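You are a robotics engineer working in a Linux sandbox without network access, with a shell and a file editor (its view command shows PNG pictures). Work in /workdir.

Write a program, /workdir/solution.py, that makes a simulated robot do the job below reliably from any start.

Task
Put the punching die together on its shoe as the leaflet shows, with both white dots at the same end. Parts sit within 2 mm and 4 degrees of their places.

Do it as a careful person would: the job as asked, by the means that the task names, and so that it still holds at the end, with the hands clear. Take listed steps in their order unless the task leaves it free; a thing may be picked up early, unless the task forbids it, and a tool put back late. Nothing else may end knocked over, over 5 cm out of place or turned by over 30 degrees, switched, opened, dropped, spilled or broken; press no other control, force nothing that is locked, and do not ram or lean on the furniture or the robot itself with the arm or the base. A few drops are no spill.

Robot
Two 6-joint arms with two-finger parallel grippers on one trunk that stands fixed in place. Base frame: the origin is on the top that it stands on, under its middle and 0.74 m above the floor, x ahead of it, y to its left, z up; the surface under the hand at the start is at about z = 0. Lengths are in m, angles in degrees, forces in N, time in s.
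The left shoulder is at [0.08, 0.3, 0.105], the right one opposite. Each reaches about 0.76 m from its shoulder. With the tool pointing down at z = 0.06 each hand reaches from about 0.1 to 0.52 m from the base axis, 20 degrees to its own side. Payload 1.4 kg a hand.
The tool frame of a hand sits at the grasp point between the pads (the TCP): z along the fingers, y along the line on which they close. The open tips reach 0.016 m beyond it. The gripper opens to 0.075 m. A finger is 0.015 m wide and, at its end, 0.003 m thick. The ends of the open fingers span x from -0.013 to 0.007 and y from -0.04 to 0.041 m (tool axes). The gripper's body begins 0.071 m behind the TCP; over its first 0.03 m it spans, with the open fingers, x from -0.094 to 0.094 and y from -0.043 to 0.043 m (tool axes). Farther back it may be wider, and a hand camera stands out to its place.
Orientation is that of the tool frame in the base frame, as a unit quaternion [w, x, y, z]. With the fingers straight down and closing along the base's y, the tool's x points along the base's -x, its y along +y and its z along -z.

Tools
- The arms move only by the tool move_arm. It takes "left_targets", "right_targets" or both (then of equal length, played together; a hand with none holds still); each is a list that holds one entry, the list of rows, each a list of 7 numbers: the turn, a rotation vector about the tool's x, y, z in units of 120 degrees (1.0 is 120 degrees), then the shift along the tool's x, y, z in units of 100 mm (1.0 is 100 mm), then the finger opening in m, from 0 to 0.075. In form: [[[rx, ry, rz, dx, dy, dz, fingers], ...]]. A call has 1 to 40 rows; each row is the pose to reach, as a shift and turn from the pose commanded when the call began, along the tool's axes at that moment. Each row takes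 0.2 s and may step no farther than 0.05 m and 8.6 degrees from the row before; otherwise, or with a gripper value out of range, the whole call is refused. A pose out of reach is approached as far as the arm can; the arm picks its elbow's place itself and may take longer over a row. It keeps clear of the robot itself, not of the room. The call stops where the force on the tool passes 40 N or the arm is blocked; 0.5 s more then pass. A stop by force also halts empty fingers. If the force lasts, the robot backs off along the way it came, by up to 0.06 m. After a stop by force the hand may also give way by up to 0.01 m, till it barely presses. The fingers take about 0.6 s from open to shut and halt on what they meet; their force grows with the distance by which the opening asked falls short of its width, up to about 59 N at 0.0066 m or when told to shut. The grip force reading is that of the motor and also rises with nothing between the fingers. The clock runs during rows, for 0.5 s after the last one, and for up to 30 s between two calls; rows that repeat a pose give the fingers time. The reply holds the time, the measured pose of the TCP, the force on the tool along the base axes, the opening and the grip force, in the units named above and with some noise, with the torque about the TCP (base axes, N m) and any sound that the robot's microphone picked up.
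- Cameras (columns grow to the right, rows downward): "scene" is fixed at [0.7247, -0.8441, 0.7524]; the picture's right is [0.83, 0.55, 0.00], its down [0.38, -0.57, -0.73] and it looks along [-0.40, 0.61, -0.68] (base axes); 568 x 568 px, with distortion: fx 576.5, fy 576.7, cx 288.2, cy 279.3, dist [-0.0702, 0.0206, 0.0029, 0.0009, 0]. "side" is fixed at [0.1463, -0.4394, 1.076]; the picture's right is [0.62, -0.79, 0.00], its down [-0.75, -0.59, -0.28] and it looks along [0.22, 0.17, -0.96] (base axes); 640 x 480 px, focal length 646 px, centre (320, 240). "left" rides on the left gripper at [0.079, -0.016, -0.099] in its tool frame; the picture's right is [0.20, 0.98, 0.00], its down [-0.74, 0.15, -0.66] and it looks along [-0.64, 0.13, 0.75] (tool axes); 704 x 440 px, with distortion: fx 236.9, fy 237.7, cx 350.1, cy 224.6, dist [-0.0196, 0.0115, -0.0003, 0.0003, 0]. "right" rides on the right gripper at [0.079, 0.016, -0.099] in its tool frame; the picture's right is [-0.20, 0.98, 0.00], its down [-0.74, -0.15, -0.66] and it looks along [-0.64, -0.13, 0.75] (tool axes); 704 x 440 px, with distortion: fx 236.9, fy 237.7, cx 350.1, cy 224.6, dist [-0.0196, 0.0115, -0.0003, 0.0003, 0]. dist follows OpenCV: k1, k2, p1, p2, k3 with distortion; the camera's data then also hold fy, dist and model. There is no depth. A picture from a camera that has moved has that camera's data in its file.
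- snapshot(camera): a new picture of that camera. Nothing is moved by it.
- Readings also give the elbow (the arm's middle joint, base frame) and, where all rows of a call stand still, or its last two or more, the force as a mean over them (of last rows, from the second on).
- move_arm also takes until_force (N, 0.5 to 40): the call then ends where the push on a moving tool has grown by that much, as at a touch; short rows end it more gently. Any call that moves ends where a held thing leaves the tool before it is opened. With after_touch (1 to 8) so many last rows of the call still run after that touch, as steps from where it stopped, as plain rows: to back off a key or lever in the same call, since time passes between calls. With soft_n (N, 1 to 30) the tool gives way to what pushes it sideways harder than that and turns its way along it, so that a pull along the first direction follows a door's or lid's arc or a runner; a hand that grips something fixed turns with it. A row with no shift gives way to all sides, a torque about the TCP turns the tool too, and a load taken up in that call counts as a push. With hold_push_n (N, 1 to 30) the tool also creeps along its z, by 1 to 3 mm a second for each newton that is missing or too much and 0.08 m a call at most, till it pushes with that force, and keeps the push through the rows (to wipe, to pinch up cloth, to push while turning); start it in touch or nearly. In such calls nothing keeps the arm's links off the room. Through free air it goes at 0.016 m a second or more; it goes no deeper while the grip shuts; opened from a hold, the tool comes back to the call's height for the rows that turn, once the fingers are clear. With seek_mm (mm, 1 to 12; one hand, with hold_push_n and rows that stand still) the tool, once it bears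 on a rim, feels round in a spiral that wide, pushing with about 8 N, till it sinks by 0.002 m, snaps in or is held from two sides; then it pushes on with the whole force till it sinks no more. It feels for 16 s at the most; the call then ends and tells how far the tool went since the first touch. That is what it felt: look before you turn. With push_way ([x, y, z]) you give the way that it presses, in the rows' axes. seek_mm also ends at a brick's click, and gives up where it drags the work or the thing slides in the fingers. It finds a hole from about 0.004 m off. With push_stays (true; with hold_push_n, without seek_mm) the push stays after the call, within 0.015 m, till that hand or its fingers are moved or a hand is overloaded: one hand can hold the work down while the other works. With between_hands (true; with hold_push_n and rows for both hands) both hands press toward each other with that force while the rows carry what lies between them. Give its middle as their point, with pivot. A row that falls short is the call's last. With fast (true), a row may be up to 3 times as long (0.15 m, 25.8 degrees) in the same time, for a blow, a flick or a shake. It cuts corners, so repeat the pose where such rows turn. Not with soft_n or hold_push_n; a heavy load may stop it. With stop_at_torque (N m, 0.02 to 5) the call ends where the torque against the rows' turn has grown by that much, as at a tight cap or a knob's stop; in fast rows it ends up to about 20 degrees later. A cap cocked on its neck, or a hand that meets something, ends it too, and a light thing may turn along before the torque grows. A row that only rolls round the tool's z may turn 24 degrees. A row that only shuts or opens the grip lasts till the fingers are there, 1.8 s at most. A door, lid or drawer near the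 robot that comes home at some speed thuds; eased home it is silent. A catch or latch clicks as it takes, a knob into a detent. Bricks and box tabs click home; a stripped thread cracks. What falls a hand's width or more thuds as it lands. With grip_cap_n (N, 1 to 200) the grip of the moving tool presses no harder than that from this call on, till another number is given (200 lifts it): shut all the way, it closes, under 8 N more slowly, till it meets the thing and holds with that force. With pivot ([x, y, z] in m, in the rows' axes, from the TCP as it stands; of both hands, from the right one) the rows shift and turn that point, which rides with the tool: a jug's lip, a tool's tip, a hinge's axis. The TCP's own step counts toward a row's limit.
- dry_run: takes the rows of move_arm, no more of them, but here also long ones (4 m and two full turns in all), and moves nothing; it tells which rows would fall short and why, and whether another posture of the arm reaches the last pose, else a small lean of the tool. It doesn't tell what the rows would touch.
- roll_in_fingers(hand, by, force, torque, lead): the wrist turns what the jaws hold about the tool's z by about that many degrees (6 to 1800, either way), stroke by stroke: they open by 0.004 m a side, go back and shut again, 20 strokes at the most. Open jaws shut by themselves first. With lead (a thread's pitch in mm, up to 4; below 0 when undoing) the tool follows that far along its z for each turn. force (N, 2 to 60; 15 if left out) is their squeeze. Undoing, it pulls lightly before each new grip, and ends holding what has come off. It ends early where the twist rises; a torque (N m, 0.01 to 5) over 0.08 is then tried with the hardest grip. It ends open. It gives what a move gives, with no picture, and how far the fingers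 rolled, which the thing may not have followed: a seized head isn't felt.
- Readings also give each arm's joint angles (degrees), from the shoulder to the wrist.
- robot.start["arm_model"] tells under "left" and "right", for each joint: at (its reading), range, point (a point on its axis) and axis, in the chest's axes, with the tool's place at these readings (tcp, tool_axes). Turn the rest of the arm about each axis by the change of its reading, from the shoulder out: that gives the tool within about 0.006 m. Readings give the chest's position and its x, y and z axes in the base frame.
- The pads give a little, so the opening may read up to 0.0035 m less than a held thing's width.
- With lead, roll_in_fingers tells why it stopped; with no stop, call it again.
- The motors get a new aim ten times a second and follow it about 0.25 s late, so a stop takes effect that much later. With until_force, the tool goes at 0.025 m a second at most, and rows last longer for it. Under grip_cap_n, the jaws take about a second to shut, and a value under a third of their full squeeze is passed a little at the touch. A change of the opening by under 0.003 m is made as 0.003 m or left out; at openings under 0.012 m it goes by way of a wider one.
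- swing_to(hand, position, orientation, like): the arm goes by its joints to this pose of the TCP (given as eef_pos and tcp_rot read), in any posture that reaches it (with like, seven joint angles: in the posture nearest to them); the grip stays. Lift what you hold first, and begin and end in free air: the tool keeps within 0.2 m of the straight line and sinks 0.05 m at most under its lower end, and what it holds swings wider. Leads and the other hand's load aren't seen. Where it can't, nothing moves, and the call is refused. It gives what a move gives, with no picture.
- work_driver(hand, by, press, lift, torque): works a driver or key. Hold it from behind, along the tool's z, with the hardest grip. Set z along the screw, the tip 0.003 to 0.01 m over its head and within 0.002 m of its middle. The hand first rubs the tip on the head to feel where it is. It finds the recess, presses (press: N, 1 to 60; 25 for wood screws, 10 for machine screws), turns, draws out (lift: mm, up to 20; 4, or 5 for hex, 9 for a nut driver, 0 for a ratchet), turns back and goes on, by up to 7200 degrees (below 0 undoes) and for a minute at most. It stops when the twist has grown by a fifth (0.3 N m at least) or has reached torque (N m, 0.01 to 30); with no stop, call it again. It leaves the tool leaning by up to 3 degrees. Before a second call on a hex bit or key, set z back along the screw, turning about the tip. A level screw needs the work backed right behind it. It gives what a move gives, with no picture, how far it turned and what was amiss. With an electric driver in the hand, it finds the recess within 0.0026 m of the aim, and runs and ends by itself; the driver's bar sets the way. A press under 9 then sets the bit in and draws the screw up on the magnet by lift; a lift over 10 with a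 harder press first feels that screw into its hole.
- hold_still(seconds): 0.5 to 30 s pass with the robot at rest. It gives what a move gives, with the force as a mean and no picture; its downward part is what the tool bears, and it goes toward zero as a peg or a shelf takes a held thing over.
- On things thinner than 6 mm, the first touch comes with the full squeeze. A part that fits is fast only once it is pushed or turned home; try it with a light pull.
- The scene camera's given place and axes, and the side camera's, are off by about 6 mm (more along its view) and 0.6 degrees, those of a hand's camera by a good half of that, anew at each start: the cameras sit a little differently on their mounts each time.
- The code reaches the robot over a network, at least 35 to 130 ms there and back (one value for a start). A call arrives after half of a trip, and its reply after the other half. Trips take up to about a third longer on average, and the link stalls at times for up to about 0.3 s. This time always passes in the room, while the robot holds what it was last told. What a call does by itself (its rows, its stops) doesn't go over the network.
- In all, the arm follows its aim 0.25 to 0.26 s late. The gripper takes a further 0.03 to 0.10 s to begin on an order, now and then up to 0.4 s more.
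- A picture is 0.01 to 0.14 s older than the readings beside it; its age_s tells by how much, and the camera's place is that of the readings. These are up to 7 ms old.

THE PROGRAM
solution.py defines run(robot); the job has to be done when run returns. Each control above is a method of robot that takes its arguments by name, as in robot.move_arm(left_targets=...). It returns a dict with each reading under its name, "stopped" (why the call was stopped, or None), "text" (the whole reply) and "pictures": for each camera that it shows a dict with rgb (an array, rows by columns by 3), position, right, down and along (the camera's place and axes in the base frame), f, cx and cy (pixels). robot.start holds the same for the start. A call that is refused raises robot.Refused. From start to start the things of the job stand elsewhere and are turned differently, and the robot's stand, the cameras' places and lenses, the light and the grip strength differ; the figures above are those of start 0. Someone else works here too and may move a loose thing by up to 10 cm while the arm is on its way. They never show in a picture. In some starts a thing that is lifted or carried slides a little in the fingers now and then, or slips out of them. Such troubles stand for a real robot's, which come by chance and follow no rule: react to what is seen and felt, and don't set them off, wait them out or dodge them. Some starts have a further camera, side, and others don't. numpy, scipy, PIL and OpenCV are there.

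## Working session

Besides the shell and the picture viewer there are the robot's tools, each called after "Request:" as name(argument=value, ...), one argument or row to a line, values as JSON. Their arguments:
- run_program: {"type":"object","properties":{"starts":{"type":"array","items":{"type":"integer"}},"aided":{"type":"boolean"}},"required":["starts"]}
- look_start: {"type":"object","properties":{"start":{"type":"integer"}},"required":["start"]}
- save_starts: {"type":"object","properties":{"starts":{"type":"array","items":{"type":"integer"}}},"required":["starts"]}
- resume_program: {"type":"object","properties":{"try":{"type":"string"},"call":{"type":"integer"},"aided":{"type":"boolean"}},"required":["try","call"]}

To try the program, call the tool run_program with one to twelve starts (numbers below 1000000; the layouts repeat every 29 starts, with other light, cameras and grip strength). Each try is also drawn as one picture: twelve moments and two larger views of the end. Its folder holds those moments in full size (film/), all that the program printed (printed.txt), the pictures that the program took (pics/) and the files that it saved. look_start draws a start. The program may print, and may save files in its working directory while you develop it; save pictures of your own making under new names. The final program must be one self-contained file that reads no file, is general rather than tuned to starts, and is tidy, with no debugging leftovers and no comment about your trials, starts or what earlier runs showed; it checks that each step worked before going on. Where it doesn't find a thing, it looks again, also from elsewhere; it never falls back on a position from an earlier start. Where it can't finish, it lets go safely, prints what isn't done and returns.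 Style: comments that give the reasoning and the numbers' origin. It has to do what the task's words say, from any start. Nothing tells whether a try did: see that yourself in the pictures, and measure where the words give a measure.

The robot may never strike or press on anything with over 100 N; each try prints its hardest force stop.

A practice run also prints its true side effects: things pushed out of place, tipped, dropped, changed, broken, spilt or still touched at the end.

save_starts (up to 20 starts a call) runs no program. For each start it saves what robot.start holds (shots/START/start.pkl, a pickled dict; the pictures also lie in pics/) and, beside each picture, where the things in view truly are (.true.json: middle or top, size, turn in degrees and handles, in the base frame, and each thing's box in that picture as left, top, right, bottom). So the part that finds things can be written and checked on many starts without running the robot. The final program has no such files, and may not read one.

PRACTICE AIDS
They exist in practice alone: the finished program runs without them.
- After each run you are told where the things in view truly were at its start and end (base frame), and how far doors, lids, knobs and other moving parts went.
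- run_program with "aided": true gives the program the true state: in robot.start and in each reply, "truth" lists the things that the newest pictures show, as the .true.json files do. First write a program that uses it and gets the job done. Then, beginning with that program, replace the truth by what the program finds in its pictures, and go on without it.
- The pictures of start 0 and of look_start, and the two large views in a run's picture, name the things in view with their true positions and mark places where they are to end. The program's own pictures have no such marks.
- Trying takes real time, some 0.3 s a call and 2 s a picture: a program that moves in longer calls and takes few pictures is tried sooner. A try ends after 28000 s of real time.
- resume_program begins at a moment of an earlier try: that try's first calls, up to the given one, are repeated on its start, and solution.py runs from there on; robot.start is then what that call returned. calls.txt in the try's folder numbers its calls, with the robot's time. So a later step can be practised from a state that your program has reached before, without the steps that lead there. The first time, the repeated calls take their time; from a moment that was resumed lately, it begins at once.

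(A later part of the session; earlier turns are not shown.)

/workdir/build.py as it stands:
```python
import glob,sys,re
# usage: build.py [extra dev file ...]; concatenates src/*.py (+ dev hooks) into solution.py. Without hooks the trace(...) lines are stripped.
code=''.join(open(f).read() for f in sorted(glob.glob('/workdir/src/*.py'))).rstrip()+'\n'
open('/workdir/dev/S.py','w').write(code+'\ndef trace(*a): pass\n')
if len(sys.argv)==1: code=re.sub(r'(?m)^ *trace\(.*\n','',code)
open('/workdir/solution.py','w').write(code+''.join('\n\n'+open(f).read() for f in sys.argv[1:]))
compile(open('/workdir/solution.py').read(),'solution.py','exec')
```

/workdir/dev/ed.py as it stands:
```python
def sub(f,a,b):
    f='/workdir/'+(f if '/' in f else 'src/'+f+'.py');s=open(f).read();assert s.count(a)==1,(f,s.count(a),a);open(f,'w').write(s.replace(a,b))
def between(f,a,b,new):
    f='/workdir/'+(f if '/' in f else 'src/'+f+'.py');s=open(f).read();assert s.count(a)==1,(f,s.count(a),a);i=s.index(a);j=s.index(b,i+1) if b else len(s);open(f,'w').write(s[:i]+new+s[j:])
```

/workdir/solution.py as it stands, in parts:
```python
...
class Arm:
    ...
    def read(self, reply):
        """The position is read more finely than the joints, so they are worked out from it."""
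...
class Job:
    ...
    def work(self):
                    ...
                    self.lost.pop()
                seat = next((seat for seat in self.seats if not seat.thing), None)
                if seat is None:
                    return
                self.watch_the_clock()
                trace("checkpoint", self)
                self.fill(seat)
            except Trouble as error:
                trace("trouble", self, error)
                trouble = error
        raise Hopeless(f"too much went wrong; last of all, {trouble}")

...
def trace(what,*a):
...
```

Request:
run_program(
  starts=[451,480,509,475,457],
)

```text
start 451: the program ran to its end; ended at 778 s after 424 calls; force stops 0; side effects: none; picture: runs/041_start451/film.png
truly, at the start (base frame, m): die shoe middle [0.288, 0.185, 0.012], turned -88.0 degrees; guide pillar middle [0.27, 0.53, 0.06], turned -90.0 degrees; spacer collar middle [0.4, 0.017, 0.007], turned -98.0 degrees; guide pillar middle [0.27, 0.473, 0.06], turned -90.0 degrees; spacer collar middle [0.288, -0.199, 0.007], turned 113.0 degrees; small die button middle [0.209, 0.085, 0.014], turned -95.0 degrees; red die spring middle [0.136, 0.054, 0.014], turned -14.0 degrees; small punch middle [0.241, 0.391, 0.023], turned -2.0 degrees; large die button middle [0.168, 0.226, 0.014], turned -41.0 degrees; yellow die spring middle [0.38, 0.094, 0.014], turned 48.0 degrees; large punch middle [0.145, 0.289, 0.023], turned 158.0 degrees; stripper plate middle [0.391, 0.436, 0.006], turned 124.0 degrees; top plate middle [0.425, -0.189, 0.023], turned -45.0 degrees; leaflet middle [0.587, 0.205, 0.133], turned -86.0 degrees; strip stock carton middle [0.63, -0.28, 0.035], turned -94.0 degrees; spotting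 blue tin middle [0.63, 0.65, 0.03], turned -90.0 degrees
truly, at the end (base frame, m): die shoe middle [0.288, 0.185, 0.012], turned -88.0 degrees; guide pillar middle [0.286, 0.259, 0.061], turned -151.0 degrees; spacer collar middle [0.286, 0.259, 0.031], turned -67.0 degrees; guide pillar middle [0.29, 0.111, 0.061], turned -165.0 degrees; spacer collar middle [0.29, 0.111, 0.031], turned 147.0 degrees; small die button middle [0.287, 0.21, 0.019], turned -52.0 degrees; red die spring middle [0.287, 0.209, 0.06], turned 37.0 degrees; large die button middle [0.289, 0.16, 0.019], turned -67.0 degrees; yellow die spring middle [0.288, 0.16, 0.06], turned 12.0 degrees; large punch middle [0.289, 0.159, 0.062], turned 150.0 degrees; stripper plate middle [0.288, 0.185, 0.044], turned -88.0 degrees; top plate middle [0.288, 0.185, 0.108], turned 92.0 degrees; leaflet middle [0.587, 0.205, 0.133], turned -86.0 degrees; strip stock carton middle [0.63, -0.28, 0.035], turned -94.0 degrees
calls 424 real 838 MB 332

start 480: the program ran to its end; ended at 817 s after 440 calls; force stops 0; side effects: none; picture: runs/041_start480/film.png
truly, at the start (base frame, m): die shoe middle [0.288, 0.185, 0.012], turned -88.0 degrees; guide pillar middle [0.27, 0.53, 0.06], turned -90.0 degrees; spacer collar middle [0.4, 0.017, 0.007], turned -98.0 degrees; guide pillar middle [0.27, 0.473, 0.06], turned -90.0 degrees; spacer collar middle [0.288, -0.199, 0.007], turned 113.0 degrees; small die button middle [0.209, 0.085, 0.014], turned -95.0 degrees; red die spring middle [0.136, 0.054, 0.014], turned -14.0 degrees; small punch middle [0.241, 0.391, 0.023], turned -2.0 degrees; large die button middle [0.168, 0.226, 0.014], turned -41.0 degrees; yellow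 die spring middle [0.38, 0.094, 0.014], turned 48.0 degrees; large punch middle [0.145, 0.289, 0.023], turned 158.0 degrees; stripper plate middle [0.391, 0.436, 0.006], turned 124.0 degrees; top plate middle [0.425, -0.189, 0.023], turned -45.0 degrees; leaflet middle [0.587, 0.205, 0.133], turned -86.0 degrees; strip stock carton middle [0.63, -0.28, 0.035], turned -94.0 degrees; spotting blue tin middle [0.63, 0.65, 0.03], turned -90.0 degrees
truly, at the end (base frame, m): die shoe middle [0.288, 0.185, 0.012], turned -88.0 degrees; guide pillar middle [0.286, 0.259, 0.061], turned -147.0 degrees; spacer collar middle [0.287, 0.259, 0.031], turned -68.0 degrees; guide pillar middle [0.291, 0.111, 0.061], turned -167.0 degrees; red die spring middle [0.288, 0.211, 0.06], turned 38.0 degrees; small punch middle [0.288, 0.211, 0.062], turned -51.0 degrees; large die button middle [0.289, 0.16, 0.019], turned -68.0 degrees; yellow die spring middle [0.29, 0.161, 0.06], turned 21.0 degrees; large punch middle [0.29, 0.161, 0.062], turned -38.0 degrees; stripper plate middle [0.289, 0.186, 0.044], turned -88.0 degrees; top plate middle [0.288, 0.185, 0.108], turned 92.0 degrees; leaflet middle [0.587, 0.205, 0.133], turned -86.0 degrees; strip stock carton middle [0.63, -0.28, 0.035], turned -94.0 degrees
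calls 440 real 896 MB 330

start 509: the program ran to its end; ended at 804 s after 420 calls; force stops 0; side effects: none; picture: runs/041_start509/film.png
truly, at the start (base frame, m): die shoe middle [0.288, 0.185, 0.012], turned -88.0 degrees; guide pillar middle [0.27, 0.53, 0.06], turned -90.0 degrees; spacer collar middle [0.4, 0.017, 0.007], turned -98.0 degrees; guide pillar middle [0.27, 0.473, 0.06], turned -90.0 degrees; spacer collar middle [0.288, -0.199, 0.007], turned 113.0 degrees; small die button middle [0.209, 0.085, 0.014], turned -95.0 degrees; red die spring middle [0.136, 0.054, 0.014], turned -14.0 degrees; small punch middle [0.241, 0.391, 0.023], turned -2.0 degrees; large die button middle [0.168, 0.226, 0.014], turned -41.0 degrees; yellow die spring middle [0.38, 0.094, 0.014], turned 48.0 degrees; large punch middle [0.145, 0.289, 0.023], turned 158.0 degrees; stripper plate middle [0.391, 0.436, 0.006], turned 124.0 degrees; top plate middle [0.425, -0.189, 0.023], turned -45.0 degrees; leaflet middle [0.587, 0.205, 0.133], turned -86.0 degrees; strip stock carton middle [0.63, -0.28, 0.035], turned -94.0 degrees; spotting blue tin middle [0.63, 0.65, 0.03], turned -90.0 degrees
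truly, at the end (base frame, m): die shoe middle [0.288, 0.185, 0.012], turned -88.0 degrees; guide pillar middle [0.286, 0.259, 0.061], turned -148.0 degrees; spacer collar middle [0.286, 0.259, 0.031], turned -69.0 degrees; guide pillar middle [0.29, 0.111, 0.061], turned -167.0 degrees; spacer collar middle [0.29, 0.111, 0.031], turned 146.0 degrees; small die button middle [0.287, 0.21, 0.019], turned -50.0 degrees; red die spring middle [0.287, 0.21, 0.06], turned 39.0 degrees; large die button middle [0.289, 0.16, 0.019], turned -63.0 degrees; yellow die spring middle [0.289, 0.16, 0.06], turned 11.0 degrees; large punch middle [0.288, 0.16, 0.062], turned 150.0 degrees; stripper plate middle [0.288, 0.185, 0.044], turned -88.0 degrees; top plate middle [0.288, 0.185, 0.108], turned -88.0 degrees; leaflet middle [0.587, 0.205, 0.133], turned -86.0 degrees; strip stock carton middle [0.63, -0.28, 0.035], turned -94.0 degrees
calls 420 real 823 MB 331

start 475: the program ran to its end; ended at 871 s after 455 calls; force stops 0; side effects: none; picture: runs/041_start475/film.png
truly, at the start (base frame, m): die shoe middle [0.405, -0.137, 0.012], turned -108.0 degrees; guide pillar middle [0.17, 0.0, 0.06], turned -45.0 degrees; spacer collar middle [0.548, -0.225, 0.007], turned -99.0 degrees; guide pillar middle [0.21, -0.04, 0.06], turned -45.0 degrees; spacer collar middle [0.496, -0.371, 0.007], turned 108.0 degrees; small die button middle [0.503, -0.286, 0.014], turned 51.0 degrees; red die spring middle [0.542, -0.501, 0.014], turned -23.0 degrees; small punch middle [0.305, -0.043, 0.023], turned -17.0 degrees; large die button middle [0.792, -0.265, 0.014], turned 160.0 degrees; yellow die spring middle [0.426, -0.349, 0.014], turned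 -113.0 degrees; large punch middle [0.19, -0.292, 0.023], turned -32.0 degrees; stripper plate middle [0.324, 0.142, 0.006], turned 0.0 degrees; top plate middle [0.635, -0.345, 0.023], turned -72.0 degrees; spotting blue tin middle [0.339, 0.339, 0.03], turned -45.0 degrees; leaflet middle [0.622, -0.004, 0.133], turned -37.0 degrees
truly, at the end (base frame, m): die shoe middle [0.405, -0.137, 0.012], turned -108.0 degrees; guide pillar middle [0.427, -0.066, 0.061], turned -82.0 degrees; spacer collar middle [0.383, -0.208, 0.031], turned -96.0 degrees; guide pillar middle [0.383, -0.207, 0.061], turned -92.0 degrees; spacer collar middle [0.427, -0.067, 0.031], turned 151.0 degrees; small die button middle [0.413, -0.113, 0.02], turned 84.0 degrees; red die spring middle [0.412, -0.113, 0.06], turned 51.0 degrees; small punch middle [0.413, -0.113, 0.062], turned -54.0 degrees; large die button middle [0.397, -0.161, 0.019], turned 173.0 degrees; yellow die spring middle [0.398, -0.161, 0.06], turned -78.0 degrees; large punch middle [0.397, -0.161, 0.062], turned 10.0 degrees; stripper plate middle [0.405, -0.137, 0.044], turned -108.0 degrees; top plate middle [0.405, -0.136, 0.108], turned -107.0 degrees; spotting blue tin middle [0.339, 0.339, 0.03], turned -45.0 degrees
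calls 455 real 903 MB 327

start 457: the program ran to its end; ended at 858 s after 448 calls; force stops 0; side effects: none; picture: runs/041_start457/film.png
truly, at the start (base frame, m): die shoe middle [0.377, -0.111, 0.012], turned -99.0 degrees; guide pillar middle [0.099, 0.071, 0.06], turned -45.0 degrees; spacer collar middle [0.478, -0.235, 0.007], turned -144.0 degrees; guide pillar middle [0.139, 0.03, 0.06], turned -45.0 degrees; spacer collar middle [0.75, -0.3, 0.007], turned 46.0 degrees; small die button middle [0.476, -0.305, 0.014], turned 118.0 degrees; red die spring middle [0.621, -0.196, 0.014], turned 104.0 degrees; small punch middle [0.135, -0.144, 0.023], turned -68.0 degrees; large die button middle [0.585, -0.238, 0.014], turned 68.0 degrees; yellow die spring middle [0.563, -0.378, 0.014], turned -51.0 degrees; large punch middle [0.212, -0.191, 0.023], turned -160.0 degrees; stripper plate middle [0.2, 0.15, 0.006], turned 92.0 degrees; top plate middle [0.457, -0.473, 0.023], turned 133.0 degrees; spotting blue tin middle [0.269, 0.41, 0.03], turned -45.0 degrees; leaflet middle [0.595, 0.057, 0.133], turned -48.0 degrees
truly, at the end (base frame, m): die shoe middle [0.377, -0.111, 0.012], turned -99.0 degrees; guide pillar middle [0.389, -0.037, 0.061], turned -85.0 degrees; spacer collar middle [0.389, -0.037, 0.031], turned -109.0 degrees; guide pillar middle [0.365, -0.183, 0.061], turned -93.0 degrees; spacer collar middle [0.365, -0.183, 0.031], turned 69.0 degrees; small die button middle [0.381, -0.086, 0.019], turned 149.0 degrees; red die spring middle [0.382, -0.085, 0.06], turned 120.0 degrees; small punch middle [0.382, -0.086, 0.062], turned -99.0 degrees; large die button middle [0.373, -0.135, 0.019],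 turned 90.0 degrees; yellow die spring middle [0.373, -0.135, 0.06], turned 0.0 degrees; large punch middle [0.373, -0.135, 0.062], turned -169.0 degrees; stripper plate middle [0.377, -0.11, 0.044], turned -100.0 degrees; top plate middle [0.377, -0.111, 0.108], turned -100.0 degrees; spotting blue tin middle [0.269, 0.41, 0.03], turned -45.0 degrees
calls 448 real 896 MB 342
```

```bash
cd /workdir; cp -r src src_v11; cat dev/fin.py; cd dev; python3 fin.py 451 509 480:44 480:52; grep -h -i -E "trouble|Not done|leaving" ../runs/041_start*/printed.txt | cut -c1-200 | head -20
```

```text
# usage: fin.py START[:k] .. : crop of the k-th last hand picture (7 = before the top plate is fetched, 1 = after it is let go)
import sys,glob,json,cv2,numpy as np
ims=[]
for a in sys.argv[1:]:
    s,k=(a+':7').split(':')[:2]
    d=sorted(glob.glob('/workdir/runs/*_start'+s))[-1]
    f=sorted((p for p in glob.glob(d+'/pics/*.png') if 'left' in p or 'right' in p),key=lambda p:int(p.split('/')[-1].split('_')[0]))[-int(k)]
    im=cv2.imread(f)[::-1,::-1][190:440,210:490]
    ims.append(cv2.putText(np.ascontiguousarray((255*(im/255.)**.8).astype(np.uint8)),a,(4,16),0,.5,(0,255,255),1))
ims+=[ims[0]*0]*(-len(ims)%4 if len(ims)>4 else 0)
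cv2.imwrite('/workdir/v/a.png',np.vstack([np.hstack(ims[i:i+4]) for i in range(0,len(ims),4)]))
```

View /workdir/v/a.png

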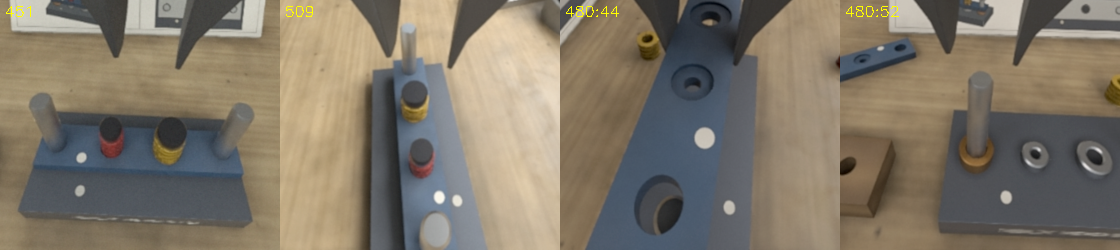

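```bash
cd /workdir && python3 build.py && cp solution.py final_v11.py && python3 -c "import ast;ast.parse(open('solution.py').read())" && wc solution.py && grep -n -E "trace|open\(|pickle|truth|start [0-9]|run [0-9]" solution.py | head; python3 -m pyflakes solution.py 2>&1 | head; sed -n 1,45p solution.py
```

```text
  2522  17462 137020 solution.py
python3.13: No module named pyflakes
"""Puts the punching die together on its shoe, step by step as the leaflet shows.

The arms' readings are several millimetres off and the parts fit to within one. So both arms first calibrate
themselves on the grain of the bench top while they survey it. From then on each part is measured in a hand
camera's pictures before it is taken, in the fingers together with the hole it goes into, and again once it
is let go. A part that has been moved or has fallen is looked for, and fitted anew.
"""
import collections
import contextlib
import functools
import itertools

import cv2
import numpy as np
from numpy.linalg import inv as inverse
from scipy.ndimage import gaussian_filter1d
from scipy.sparse import csr_matrix
from scipy.spatial import ConvexHull
from scipy.spatial.distance import cdist
from scipy.spatial.transform import Rotation

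MM = 1e-3
DEG = np.pi / 180
UP = np.array([0.0, 0.0, 1.0])


# ---------------------------------------------------------------------------
# Poses: 4 x 4 matrices. Most helpers also take stacks of them.
# ---------------------------------------------------------------------------

def shift(x, y=0.0, z=0.0):
    """A pure translation, from three numbers or from a stack of points."""
    p = np.array([x, y, z]) if np.ndim(x) == 0 else np.asarray(x)
    pose = np.zeros(p.shape[:-1] + (4, 4)) + np.eye(4)
    pose[..., :3, 3] = p
    return pose


def spin(axis, angle):
    """A pure turn about coordinate axis 0, 1 or 2."""
    i, j = (axis + 1) % 3, (axis + 2) % 3
    pose = np.zeros(np.shape(angle) + (4, 4)) + np.eye(4)
    pose[..., i, i] = pose[..., j, j] = np.cos(angle)
    pose[..., j, i] = np.sin(angle)
    pose[..., i, j] = -np.sin(angle)
```

Request:
run_program(
  starts=[454,455,456,458,459,460,461,462],
)

```text
start 454: the program ran to its end; ended at 727 s after 379 calls; force stops 0; side effects: none; picture: runs/042_start454/film.png
truly, at the start (base frame, m): die shoe middle [0.368, -0.141, 0.012], turned -129.0 degrees; guide pillar middle [0.134, 0.035, 0.06], turned -45.0 degrees; spacer collar middle [0.661, -0.41, 0.007], turned -111.0 degrees; guide pillar middle [0.175, -0.005, 0.06], turned -45.0 degrees; spacer collar middle [0.335, -0.449, 0.007], turned -114.0 degrees; small die button middle [0.363, -0.323, 0.014], turned -17.0 degrees; red die spring middle [0.392, -0.242, 0.014], turned -61.0 degrees; small punch middle [0.123, -0.008, 0.023], turned 176.0 degrees; large die button middle [0.296, -0.343, 0.014], turned -73.0 degrees; yellow die spring middle [0.502, -0.083, 0.014], turned -52.0 degrees; large punch middle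 [0.136, -0.233, 0.023], turned -89.0 degrees; stripper plate middle [0.337, 0.163, 0.006], turned -138.0 degrees; top plate middle [0.545, -0.312, 0.023], turned 122.0 degrees; spotting blue tin middle [0.304, 0.375, 0.03], turned -45.0 degrees; leaflet middle [0.6, 0.018, 0.133], turned -45.0 degrees
truly, at the end (base frame, m): die shoe middle [0.368, -0.141, 0.012], turned -129.0 degrees; guide pillar middle [0.321, -0.198, 0.061], turned -104.0 degrees; spacer collar middle [0.321, -0.198, 0.031], turned -80.0 degrees; guide pillar middle [0.415, -0.083, 0.061], turned -84.0 degrees; spacer collar middle [0.415, -0.084, 0.031], turned -48.0 degrees; small die button middle [0.384, -0.121, 0.019], turned 24.0 degrees; red die spring middle [0.384, -0.121, 0.06], turned -18.0 degrees; small punch middle [0.384, -0.122, 0.062], turned 127.0 degrees; large die button middle [0.352, -0.16, 0.019], turned -41.0 degrees; yellow die spring middle [0.352, -0.16, 0.06], turned -50.0 degrees; large punch middle [0.352, -0.159, 0.062], turned -109.0 degrees; stripper plate middle [0.368, -0.14, 0.044], turned -130.0 degrees; top plate middle [0.368, -0.14, 0.108], turned -129.0 degrees; spotting blue tin middle [0.304, 0.375, 0.03], turned -45.0 degrees

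start 455: the program ran to its end; ended at 930 s after 469 calls; force stops 0; side effects: none; picture: runs/042_start455/film.png
truly, at the start (base frame, m): die shoe middle [0.492, -0.135, 0.012], turned 138.0 degrees; guide pillar middle [0.17, 0.0, 0.06], turned -45.0 degrees; spacer collar middle [0.497, -0.404, 0.007], turned -115.0 degrees; guide pillar middle [0.21, -0.04, 0.06], turned -45.0 degrees; spacer collar middle [0.367, -0.156, 0.007], turned 131.0 degrees; small die button middle [0.472, -0.574, 0.014], turned -113.0 degrees; red die spring middle [0.417, -0.318, 0.014], turned 115.0 degrees; small punch middle [0.173, -0.054, 0.023], turned -27.0 degrees; large die button middle [0.39, -0.478, 0.014], turned -78.0 degrees; yellow die spring middle [0.591, -0.569, 0.014], turned -163.0 degrees; large punch middle [0.304, -0.156, 0.023], turned 145.0 degrees; stripper plate middle [0.308, -0.353, 0.006], turned -17.0 degrees; top plate middle [0.672, -0.491, 0.023], turned 140.0 degrees; spotting blue tin middle [0.339, 0.339, 0.03], turned -45.0 degrees; leaflet middle [0.572, 0.047, 0.133], turned -46.0 degrees
truly, at the end (base frame, m): die shoe middle [0.492, -0.135, 0.012], turned 138.0 degrees; guide pillar middle [0.437, -0.086, 0.061], turned -92.0 degrees; spacer collar middle [0.547, -0.185, 0.031], turned -86.0 degrees; guide pillar middle [0.547, -0.185, 0.061], turned -86.0 degrees; spacer collar middle [0.437, -0.086, 0.031], turned 132.0 degrees; small die button middle [0.511, -0.152, 0.019], turned -65.0 degrees; red die spring middle [0.51, -0.153, 0.06], turned 146.0 degrees; small punch middle [0.511, -0.152, 0.062], turned -78.0 degrees; large die button middle [0.473, -0.119, 0.019], turned -19.0 degrees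; yellow die spring middle [0.473, -0.119, 0.06], turned -113.0 degrees; large punch middle [0.473, -0.119, 0.062], turned 144.0 degrees; stripper plate middle [0.492, -0.136, 0.044], turned 138.0 degrees; top plate middle [0.492, -0.135, 0.108], turned 138.0 degrees; spotting blue tin middle [0.339, 0.339, 0.03], turned -45.0 degrees

start 456: the program ran to its end; ended at 797 s after 409 calls; force stops 0; side effects: none; picture: runs/042_start456/film.png
truly, at the start (base frame, m): die shoe middle [0.373, -0.096, 0.012], turned 19.0 degrees; guide pillar middle [0.099, 0.071, 0.06], turned -45.0 degrees; spacer collar middle [0.381, -0.369, 0.007], turned 82.0 degrees; guide pillar middle [0.139, 0.03, 0.06], turned -45.0 degrees; spacer collar middle [0.73, -0.206, 0.007], turned -93.0 degrees; small die button middle [0.476, -0.32, 0.014], turned -163.0 degrees; red die spring middle [0.587, -0.388, 0.014], turned 111.0 degrees; small punch middle [0.152, -0.129, 0.023], turned 19.0 degrees; large die button middle [0.484, -0.413, 0.014], turned -158.0 degrees; yellow die spring middle [0.219, -0.25, 0.014], turned 110.0 degrees; large punch middle [0.158, -0.233, 0.023], turned -78.0 degrees; stripper plate middle [0.242, 0.174, 0.006], turned 8.0 degrees; top plate middle [0.59, -0.216, 0.023], turned -45.0 degrees; spotting blue tin middle [0.269, 0.41, 0.03], turned -45.0 degrees; leaflet middle [0.571, 0.03, 0.133], turned -43.0 degrees
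truly, at the end (base frame, m): die shoe middle [0.373, -0.096, 0.012], turned 19.0 degrees; guide pillar middle [0.442, -0.071, 0.061], turned -104.0 degrees; spacer collar middle [0.303, -0.121, 0.031], turned 131.0 degrees; guide pillar middle [0.303, -0.121, 0.061], turned -85.0 degrees; spacer collar middle [0.442, -0.072, 0.031], turned -68.0 degrees; small die button middle [0.349, -0.105, 0.019], turned -123.0 degrees; red die spring middle [0.349, -0.103, 0.06], turned 163.0 degrees; small punch middle [0.349, -0.104, 0.062], turned -1.0 degrees; large die button middle [0.396, -0.088, 0.019], turned -119.0 degrees; yellow die spring middle [0.396, -0.087, 0.06], turned 149.0 degrees; large punch middle [0.396, -0.087, 0.062], turned -48.0 degrees; stripper plate middle [0.373, -0.096, 0.044], turned 19.0 degrees; top plate middle [0.372, -0.096, 0.108], turned 20.0 degrees; spotting blue tin middle [0.269, 0.41, 0.03], turned -45.0 degrees

start 458: the program ran to its end; ended at 970 s after 478 calls; force stops 0; side effects: none; picture: runs/042_start458/film.png
truly, at the start (base frame, m): die shoe middle [0.38, -0.138, 0.012], turned -45.0 degrees; guide pillar middle [0.099, 0.071, 0.06], turned -45.0 degrees; spacer collar middle [0.325, -0.259, 0.007], turned -152.0 degrees; guide pillar middle [0.139, 0.03, 0.06], turned -45.0 degrees; spacer collar middle [0.284, -0.191, 0.007], turned -176.0 degrees; small die button middle [0.496, -0.208, 0.014], turned 91.0 degrees; red die spring middle [0.593, -0.397, 0.014], turned -40.0 degrees; small punch middle [0.197, -0.178, 0.023], turned -58.0 degrees; large die button middle [0.489, -0.381, 0.014], turned 108.0 degrees; yellow die spring middle [0.544, -0.143, 0.014], turned 43.0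 degrees; large punch middle [0.194, -0.071, 0.023], turned -123.0 degrees; stripper plate middle [0.314, 0.069, 0.006], turned 134.0 degrees; top plate middle [0.738, -0.28, 0.023], turned 121.0 degrees; spotting blue tin middle [0.269, 0.41, 0.03], turned -45.0 degrees; leaflet middle [0.562, 0.051, 0.133], turned -39.0 degrees
truly, at the end (base frame, m): die shoe middle [0.38, -0.138, 0.012], turned -45.0 degrees; guide pillar middle [0.327, -0.086, 0.061], turned -89.0 degrees; spacer collar middle [0.433, -0.19, 0.031], turned -146.0 degrees; guide pillar middle [0.433, -0.19, 0.061], turned -100.0 degrees; spacer collar middle [0.327, -0.086, 0.031], turned -160.0 degrees; small die button middle [0.362, -0.121, 0.019], turned 110.0 degrees; red die spring middle [0.362, -0.121, 0.06], turned 6.0 degrees; small punch middle [0.362, -0.121, 0.062], turned -57.0 degrees; large die button middle [0.398, -0.156, 0.019], turned 133.0 degrees; yellow die spring middle [0.398, -0.156, 0.06], turned 77.0 degrees; large punch middle [0.398, -0.156, 0.062], turned 69.0 degrees; stripper plate middle [0.38, -0.138, 0.044], turned -45.0 degrees; top plate middle [0.38, -0.138, 0.108], turned 136.0 degrees; spotting blue tin middle [0.269, 0.41, 0.03], turned -45.0 degrees

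start 459: the program ran to its end; ended at 824 s after 431 calls; force stops 0; side effects: none; picture: runs/042_start459/film.png
truly, at the start (base frame, m): die shoe middle [0.481, -0.18, 0.012], turned -91.0 degrees; guide pillar middle [0.17, 0.0, 0.06], turned -45.0 degrees; spacer collar middle [0.667, -0.382, 0.007], turned 111.0 degrees; guide pillar middle [0.21, -0.04, 0.06], turned -45.0 degrees; spacer collar middle [0.546, -0.392, 0.007], turned 105.0 degrees; small die button middle [0.693, -0.519, 0.014], turned 151.0 degrees; red die spring middle [0.508, -0.434, 0.014], turned 106.0 degrees; small punch middle [0.205, -0.151, 0.023], turned -83.0 degrees; large die button middle [0.627, -0.307, 0.014], turned -123.0 degrees; yellow die spring middle [0.451, -0.339, 0.014], turned 31.0 degrees; large punch middle [0.334, -0.3, 0.023], turned -179.0 degrees; stripper plate middle [0.258, 0.052, 0.006], turned 172.0 degrees; top plate middle [0.291, -0.443, 0.023], turned -11.0 degrees; spotting blue tin middle [0.339, 0.339, 0.03], turned -45.0 degrees; leaflet middle [0.624, 0.012, 0.133], turned -51.0 degrees
truly, at the end (base frame, m): die shoe middle [0.481, -0.18, 0.012], turned -91.0 degrees; guide pillar middle [0.482, -0.106, 0.061], turned -85.0 degrees; spacer collar middle [0.481, -0.254, 0.031], turned 130.0 degrees; guide pillar middle [0.48, -0.254, 0.061], turned -95.0 degrees; spacer collar middle [0.482, -0.106, 0.031], turned 145.0 degrees; small die button middle [0.481, -0.155, 0.019], turned -166.0 degrees; red die spring middle [0.481, -0.156, 0.06], turned 125.0 degrees; small punch middle [0.481, -0.156, 0.062], turned -114.0 degrees; large die button middle [0.481, -0.205, 0.02], turned -113.0 degrees; yellow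 die spring middle [0.48, -0.206, 0.06], turned 64.0 degrees; large punch middle [0.48, -0.206, 0.062], turned -169.0 degrees; stripper plate middle [0.481, -0.181, 0.044], turned -91.0 degrees; top plate middle [0.481, -0.18, 0.108], turned 89.0 degrees; spotting blue tin middle [0.339, 0.339, 0.03], turned -45.0 degrees

start 460: the program ran to its end; ended at 1127 s after 581 calls; force stops 0; side effects: none; picture: runs/042_start460/film.png
truly, at the start (base frame, m): die shoe middle [0.422, -0.136, 0.012], turned 66.0 degrees; guide pillar middle [0.099, 0.071, 0.06], turned -45.0 degrees; spacer collar middle [0.636, -0.186, 0.007], turned -10.0 degrees; guide pillar middle [0.139, 0.03, 0.06], turned -45.0 degrees; spacer collar middle [0.482, -0.343, 0.007], turned 71.0 degrees; small die button middle [0.176, -0.137, 0.014], turned -19.0 degrees; red die spring middle [0.576, -0.351, 0.014], turned -33.0 degrees; small punch middle [0.084, -0.02, 0.023], turned 180.0 degrees; large die button middle [0.763, -0.306, 0.014], turned 149.0 degrees; yellow die spring middle [0.306, -0.303, 0.014], turned -175.0 degrees; large punch middle [0.27, -0.231, 0.023], turned -132.0 degrees; stripper plate middle [0.304, 0.069, 0.006], turned -61.0 degrees; top plate middle [0.481, -0.481, 0.023], turned 139.0 degrees; spotting blue tin middle [0.269, 0.41, 0.03], turned -45.0 degrees; leaflet middle [0.561, 0.092, 0.133], turned -47.0 degrees
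truly, at the end (base frame, m): die shoe middle [0.422, -0.136, 0.012], turned 66.0 degrees; guide pillar middle [0.391, -0.204, 0.061], turned -108.0 degrees; spacer collar middle [0.452, -0.068, 0.031], turned 4.0 degrees; guide pillar middle [0.452, -0.069, 0.061], turned -89.0 degrees; spacer collar middle [0.392, -0.204, 0.031], turned 97.0 degrees; small die button middle [0.412, -0.159, 0.019], turned -52.0 degrees; red die spring middle [0.411, -0.159, 0.06], turned -9.0 degrees; small punch middle [0.411, -0.159, 0.062], turned -118.0 degrees; large die button middle [0.432, -0.114, 0.019], turned 166.0 degrees; yellow die spring middle [0.432, -0.114, 0.06], turned -119.0 degrees; large punch middle [0.432, -0.113, 0.062], turned -145.0 degrees; stripper plate middle [0.421, -0.136, 0.044], turned 66.0 degrees; top plate middle [0.421, -0.136, 0.108], turned -114.0 degrees; spotting blue tin middle [0.269, 0.41, 0.03], turned -45.0 degrees

start 461: the program ran to its end; ended at 1161 s after 616 calls; force stops 0; side effects: none; picture: runs/042_start461/film.png
truly, at the start (base frame, m): die shoe middle [0.351, -0.031, 0.012], turned -56.0 degrees; guide pillar middle [0.099, 0.071, 0.06], turned -45.0 degrees; spacer collar middle [0.153, -0.156, 0.007], turned -12.0 degrees; guide pillar middle [0.139, 0.03, 0.06], turned -45.0 degrees; spacer collar middle [0.269, -0.238, 0.007], turned -27.0 degrees; small die button middle [0.272, -0.159, 0.014], turned -42.0 degrees; red die spring middle [0.347, -0.411, 0.014], turned -141.0 degrees; small punch middle [0.077, -0.136, 0.023], turned 103.0 degrees; large die button middle [0.317, -0.19, 0.014], turned 150.0 degrees; yellow die spring middle [0.682, -0.406, 0.014], turned -109.0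 degrees; large punch middle [0.292, -0.108, 0.023], turned -24.0 degrees; stripper plate middle [0.194, 0.209, 0.006], turned -9.0 degrees; top plate middle [0.485, -0.327, 0.023], turned -27.0 degrees; spotting blue tin middle [0.269, 0.41, 0.03], turned -45.0 degrees; leaflet middle [0.564, 0.032, 0.133], turned -41.0 degrees
truly, at the end (base frame, m): die shoe middle [0.351, -0.031, 0.012], turned -56.0 degrees; guide pillar middle [0.31, 0.031, 0.061], turned -11.0 degrees; spacer collar middle [0.393, -0.092, 0.031], turned -16.0 degrees; guide pillar middle [0.393, -0.092, 0.061], turned -90.0 degrees; small die button middle [0.338, -0.01, 0.019], turned -28.0 degrees; red die spring middle [0.338, -0.01, 0.06], turned -79.0 degrees; small punch middle [0.338, -0.01, 0.062], turned 77.0 degrees; large die button middle [0.365, -0.052, 0.019], turned 174.0 degrees; yellow die spring middle [0.366, -0.051, 0.06], turned -23.0 degrees; large punch middle [0.366, -0.051, 0.062], turned -19.0 degrees; stripper plate middle [0.352, -0.031, 0.044], turned -56.0 degrees; top plate middle [0.351, -0.03, 0.108], turned -56.0 degrees; spotting blue tin middle [0.269, 0.41, 0.03], turned -45.0 degrees

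start 462: the program ran to its end; ended at 947 s after 497 calls; force stops 0; side effects: none; picture: runs/042_start462/film.png
truly, at the start (base frame, m): die shoe middle [0.367, -0.119, 0.012], turned 53.0 degrees; guide pillar middle [0.099, 0.071, 0.06], turned -45.0 degrees; spacer collar middle [0.317, -0.01, 0.007], turned 5.0 degrees; guide pillar middle [0.139, 0.03, 0.06], turned -45.0 degrees; spacer collar middle [0.549, -0.296, 0.007], turned 159.0 degrees; small die button middle [0.707, -0.309, 0.014], turned 4.0 degrees; red die spring middle [0.426, -0.234, 0.014], turned 11.0 degrees; small punch middle [0.161, -0.045, 0.023], turned 109.0 degrees; large die button middle [0.594, -0.215, 0.014], turned -83.0 degrees; yellow die spring middle [0.724, -0.135, 0.014], turned 64.0 degrees; large punch middle [0.169, -0.168, 0.023], turned -12.0 degrees; stripper plate middle [0.244, 0.214, 0.006], turned 160.0 degrees; top plate middle [0.39, -0.363, 0.023], turned -176.0 degrees; spotting blue tin middle [0.269, 0.41, 0.03], turned -45.0 degrees; leaflet middle [0.557, 0.06, 0.133], turned -43.0 degrees
truly, at the end (base frame, m): die shoe middle [0.367, -0.119, 0.012], turned 53.0 degrees; guide pillar middle [0.322, -0.178, 0.061], turned -102.0 degrees; guide pillar middle [0.411, -0.06, 0.061], turned -82.0 degrees; spacer collar middle [0.322, -0.178, 0.031], turned -180.0 degrees; small die button middle [0.352, -0.139, 0.019], turned 26.0 degrees; red die spring middle [0.352, -0.139, 0.06], turned 23.0 degrees; small punch middle [0.352, -0.139, 0.062], turned 61.0 degrees; large die button middle [0.382, -0.099, 0.019], turned -60.0 degrees; yellow die spring middle [0.382, -0.099, 0.06], turned 86.0 degrees; large punch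 middle [0.382, -0.099, 0.062], turned -9.0 degrees; stripper plate middle [0.367, -0.119, 0.044], turned 53.0 degrees; top plate middle [0.366, -0.119, 0.108], turned -127.0 degrees; spotting blue tin middle [0.269, 0.41, 0.03], turned -45.0 degrees
```

```bash
cd /workdir; head -c 900 runs/042_start460/calls.txt; echo ...; for s in 454 455 456 458 459 460 461 462; do echo $s $(grep -c -i -E "left the tool|stopped|thud" runs/042_start$s/calls.txt) $(wc -c < runs/042_start$s/printed.txt); done; cd dev; python3 fin.py 461:46 461:48 462:44 462:46 461:7 462:7 460:1 461:1
```

```text
1 2.6 s move_arm
2 4.6 s move_arm
3 6.0 s move_arm
4 6.1 s snapshot
5 10.1 s move_arm
6 10.3 s snapshot
7 14.7 s move_arm
8 14.8 s snapshot
9 17.8 s move_arm
10 17.9 s snapshot
11 21.1 s move_arm
12 21.3 s snapshot
13 26.5 s move_arm
14 29.1 s move_arm
15 29.2 s snapshot
16 32.4 s move_arm
17 32.5 s snapshot
18 37.4 s move_arm
19 37.5 s snapshot
20 40.4 s move_arm
21 40.5 s snapshot
22 43.4 s move_arm
23 43.5 s snapshot
24 45.3 s move_arm
25 45.4 s snapshot
26 49.5 s move_arm
27 49.6 s snapshot
28 54.1 s move_arm
29 54.2 s snapshot
30 57.2 s move_arm
31 57.4 s snapshot
32 60.7 s move_arm
33 60.8 s snapshot
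34 66.1 s move_arm
35 68.5 s move_arm
36 68.6 s snapshot
37 72.0 s move_arm
38 72.1 s snapshot
39 77.1 s move_arm
40 77.2 s snapshot
41 80.3 s move_arm
42 80.4 s snapshot
43 83.3 s move_arm
44 83.4 s snapshot
45 98.1 s move_arm
46 98.2 s snapshot
47 100.5 s move_arm
48 102.2 s move_arm...
454 0 0
455 0 0
456 0 0
458 0 0
459 0 0
460 0 0
461 0 0
462 0 0
```

View /workdir/v/a.png

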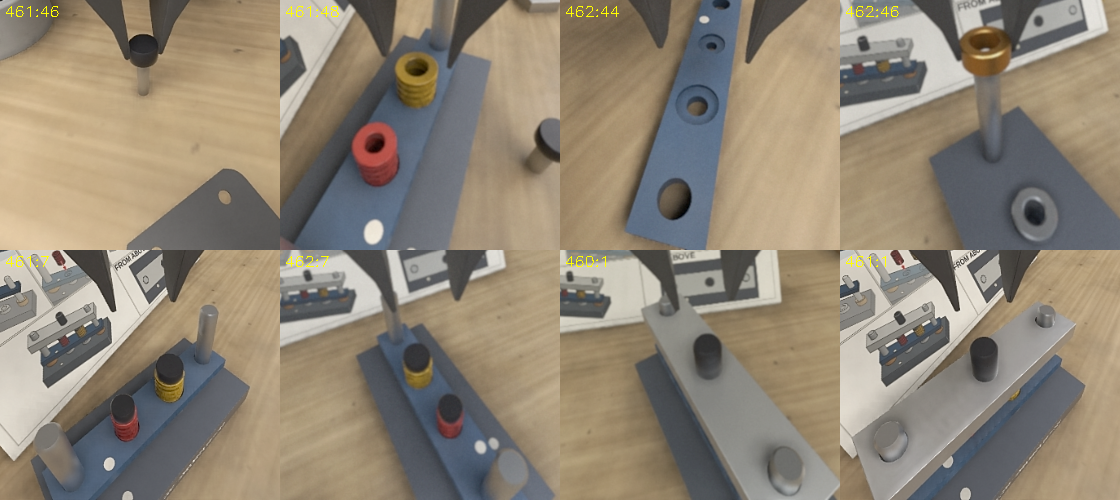

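```bash
cd /workdir/dev; python3 fin.py 462:45 462:51 461:66 461:68 461:70 461:72 461:74 461:76 461:78 461:80 461:82 461:84
```

```text
(no output)
```

View /workdir/v/a.png

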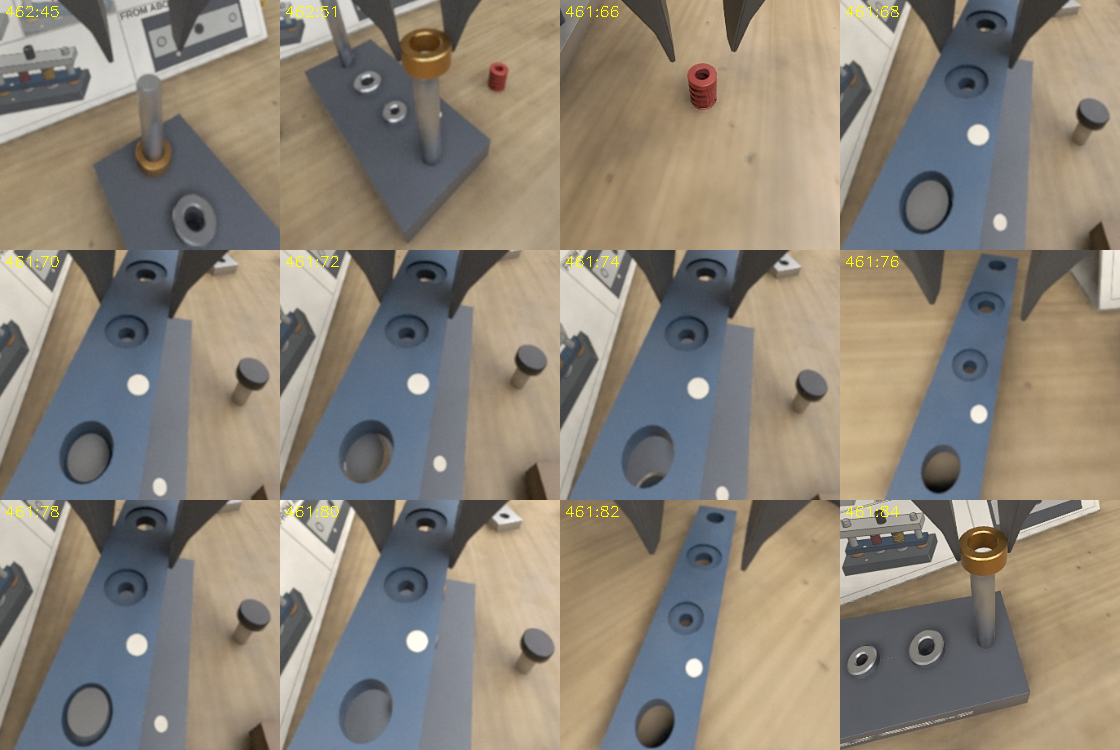

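```bash
cd /workdir && cat > dev/x2.py <<'EOF'
from ed import *
sub('80_job','''                trace("trouble", self, error)
''','''                trace("trouble", self, error)
                print(f"Setback at {self.arm.time:.0f} s: {error}")
''')
EOF
cd dev && python3 x2.py && cd .. && python3 build.py && cp solution.py final_v12.py && diff final_v11.py final_v12.py; grep -n -E "raise Trouble|self.time" src/40_arm.py
```

```text
2496a2497
>                 print(f"Setback at {self.arm.time:.0f} s: {error}")
86:        self.force = self.time = 0.0
114:        self.angles, self.time = reply[self.hand + "_joint angles"], reply["time_s"]
161:                raise Trouble(f"a move was refused: {refusal}") from refusal
167:                raise Trouble(ended)
204:            raise Trouble(f"out of the {self.hand} arm's reach")
```

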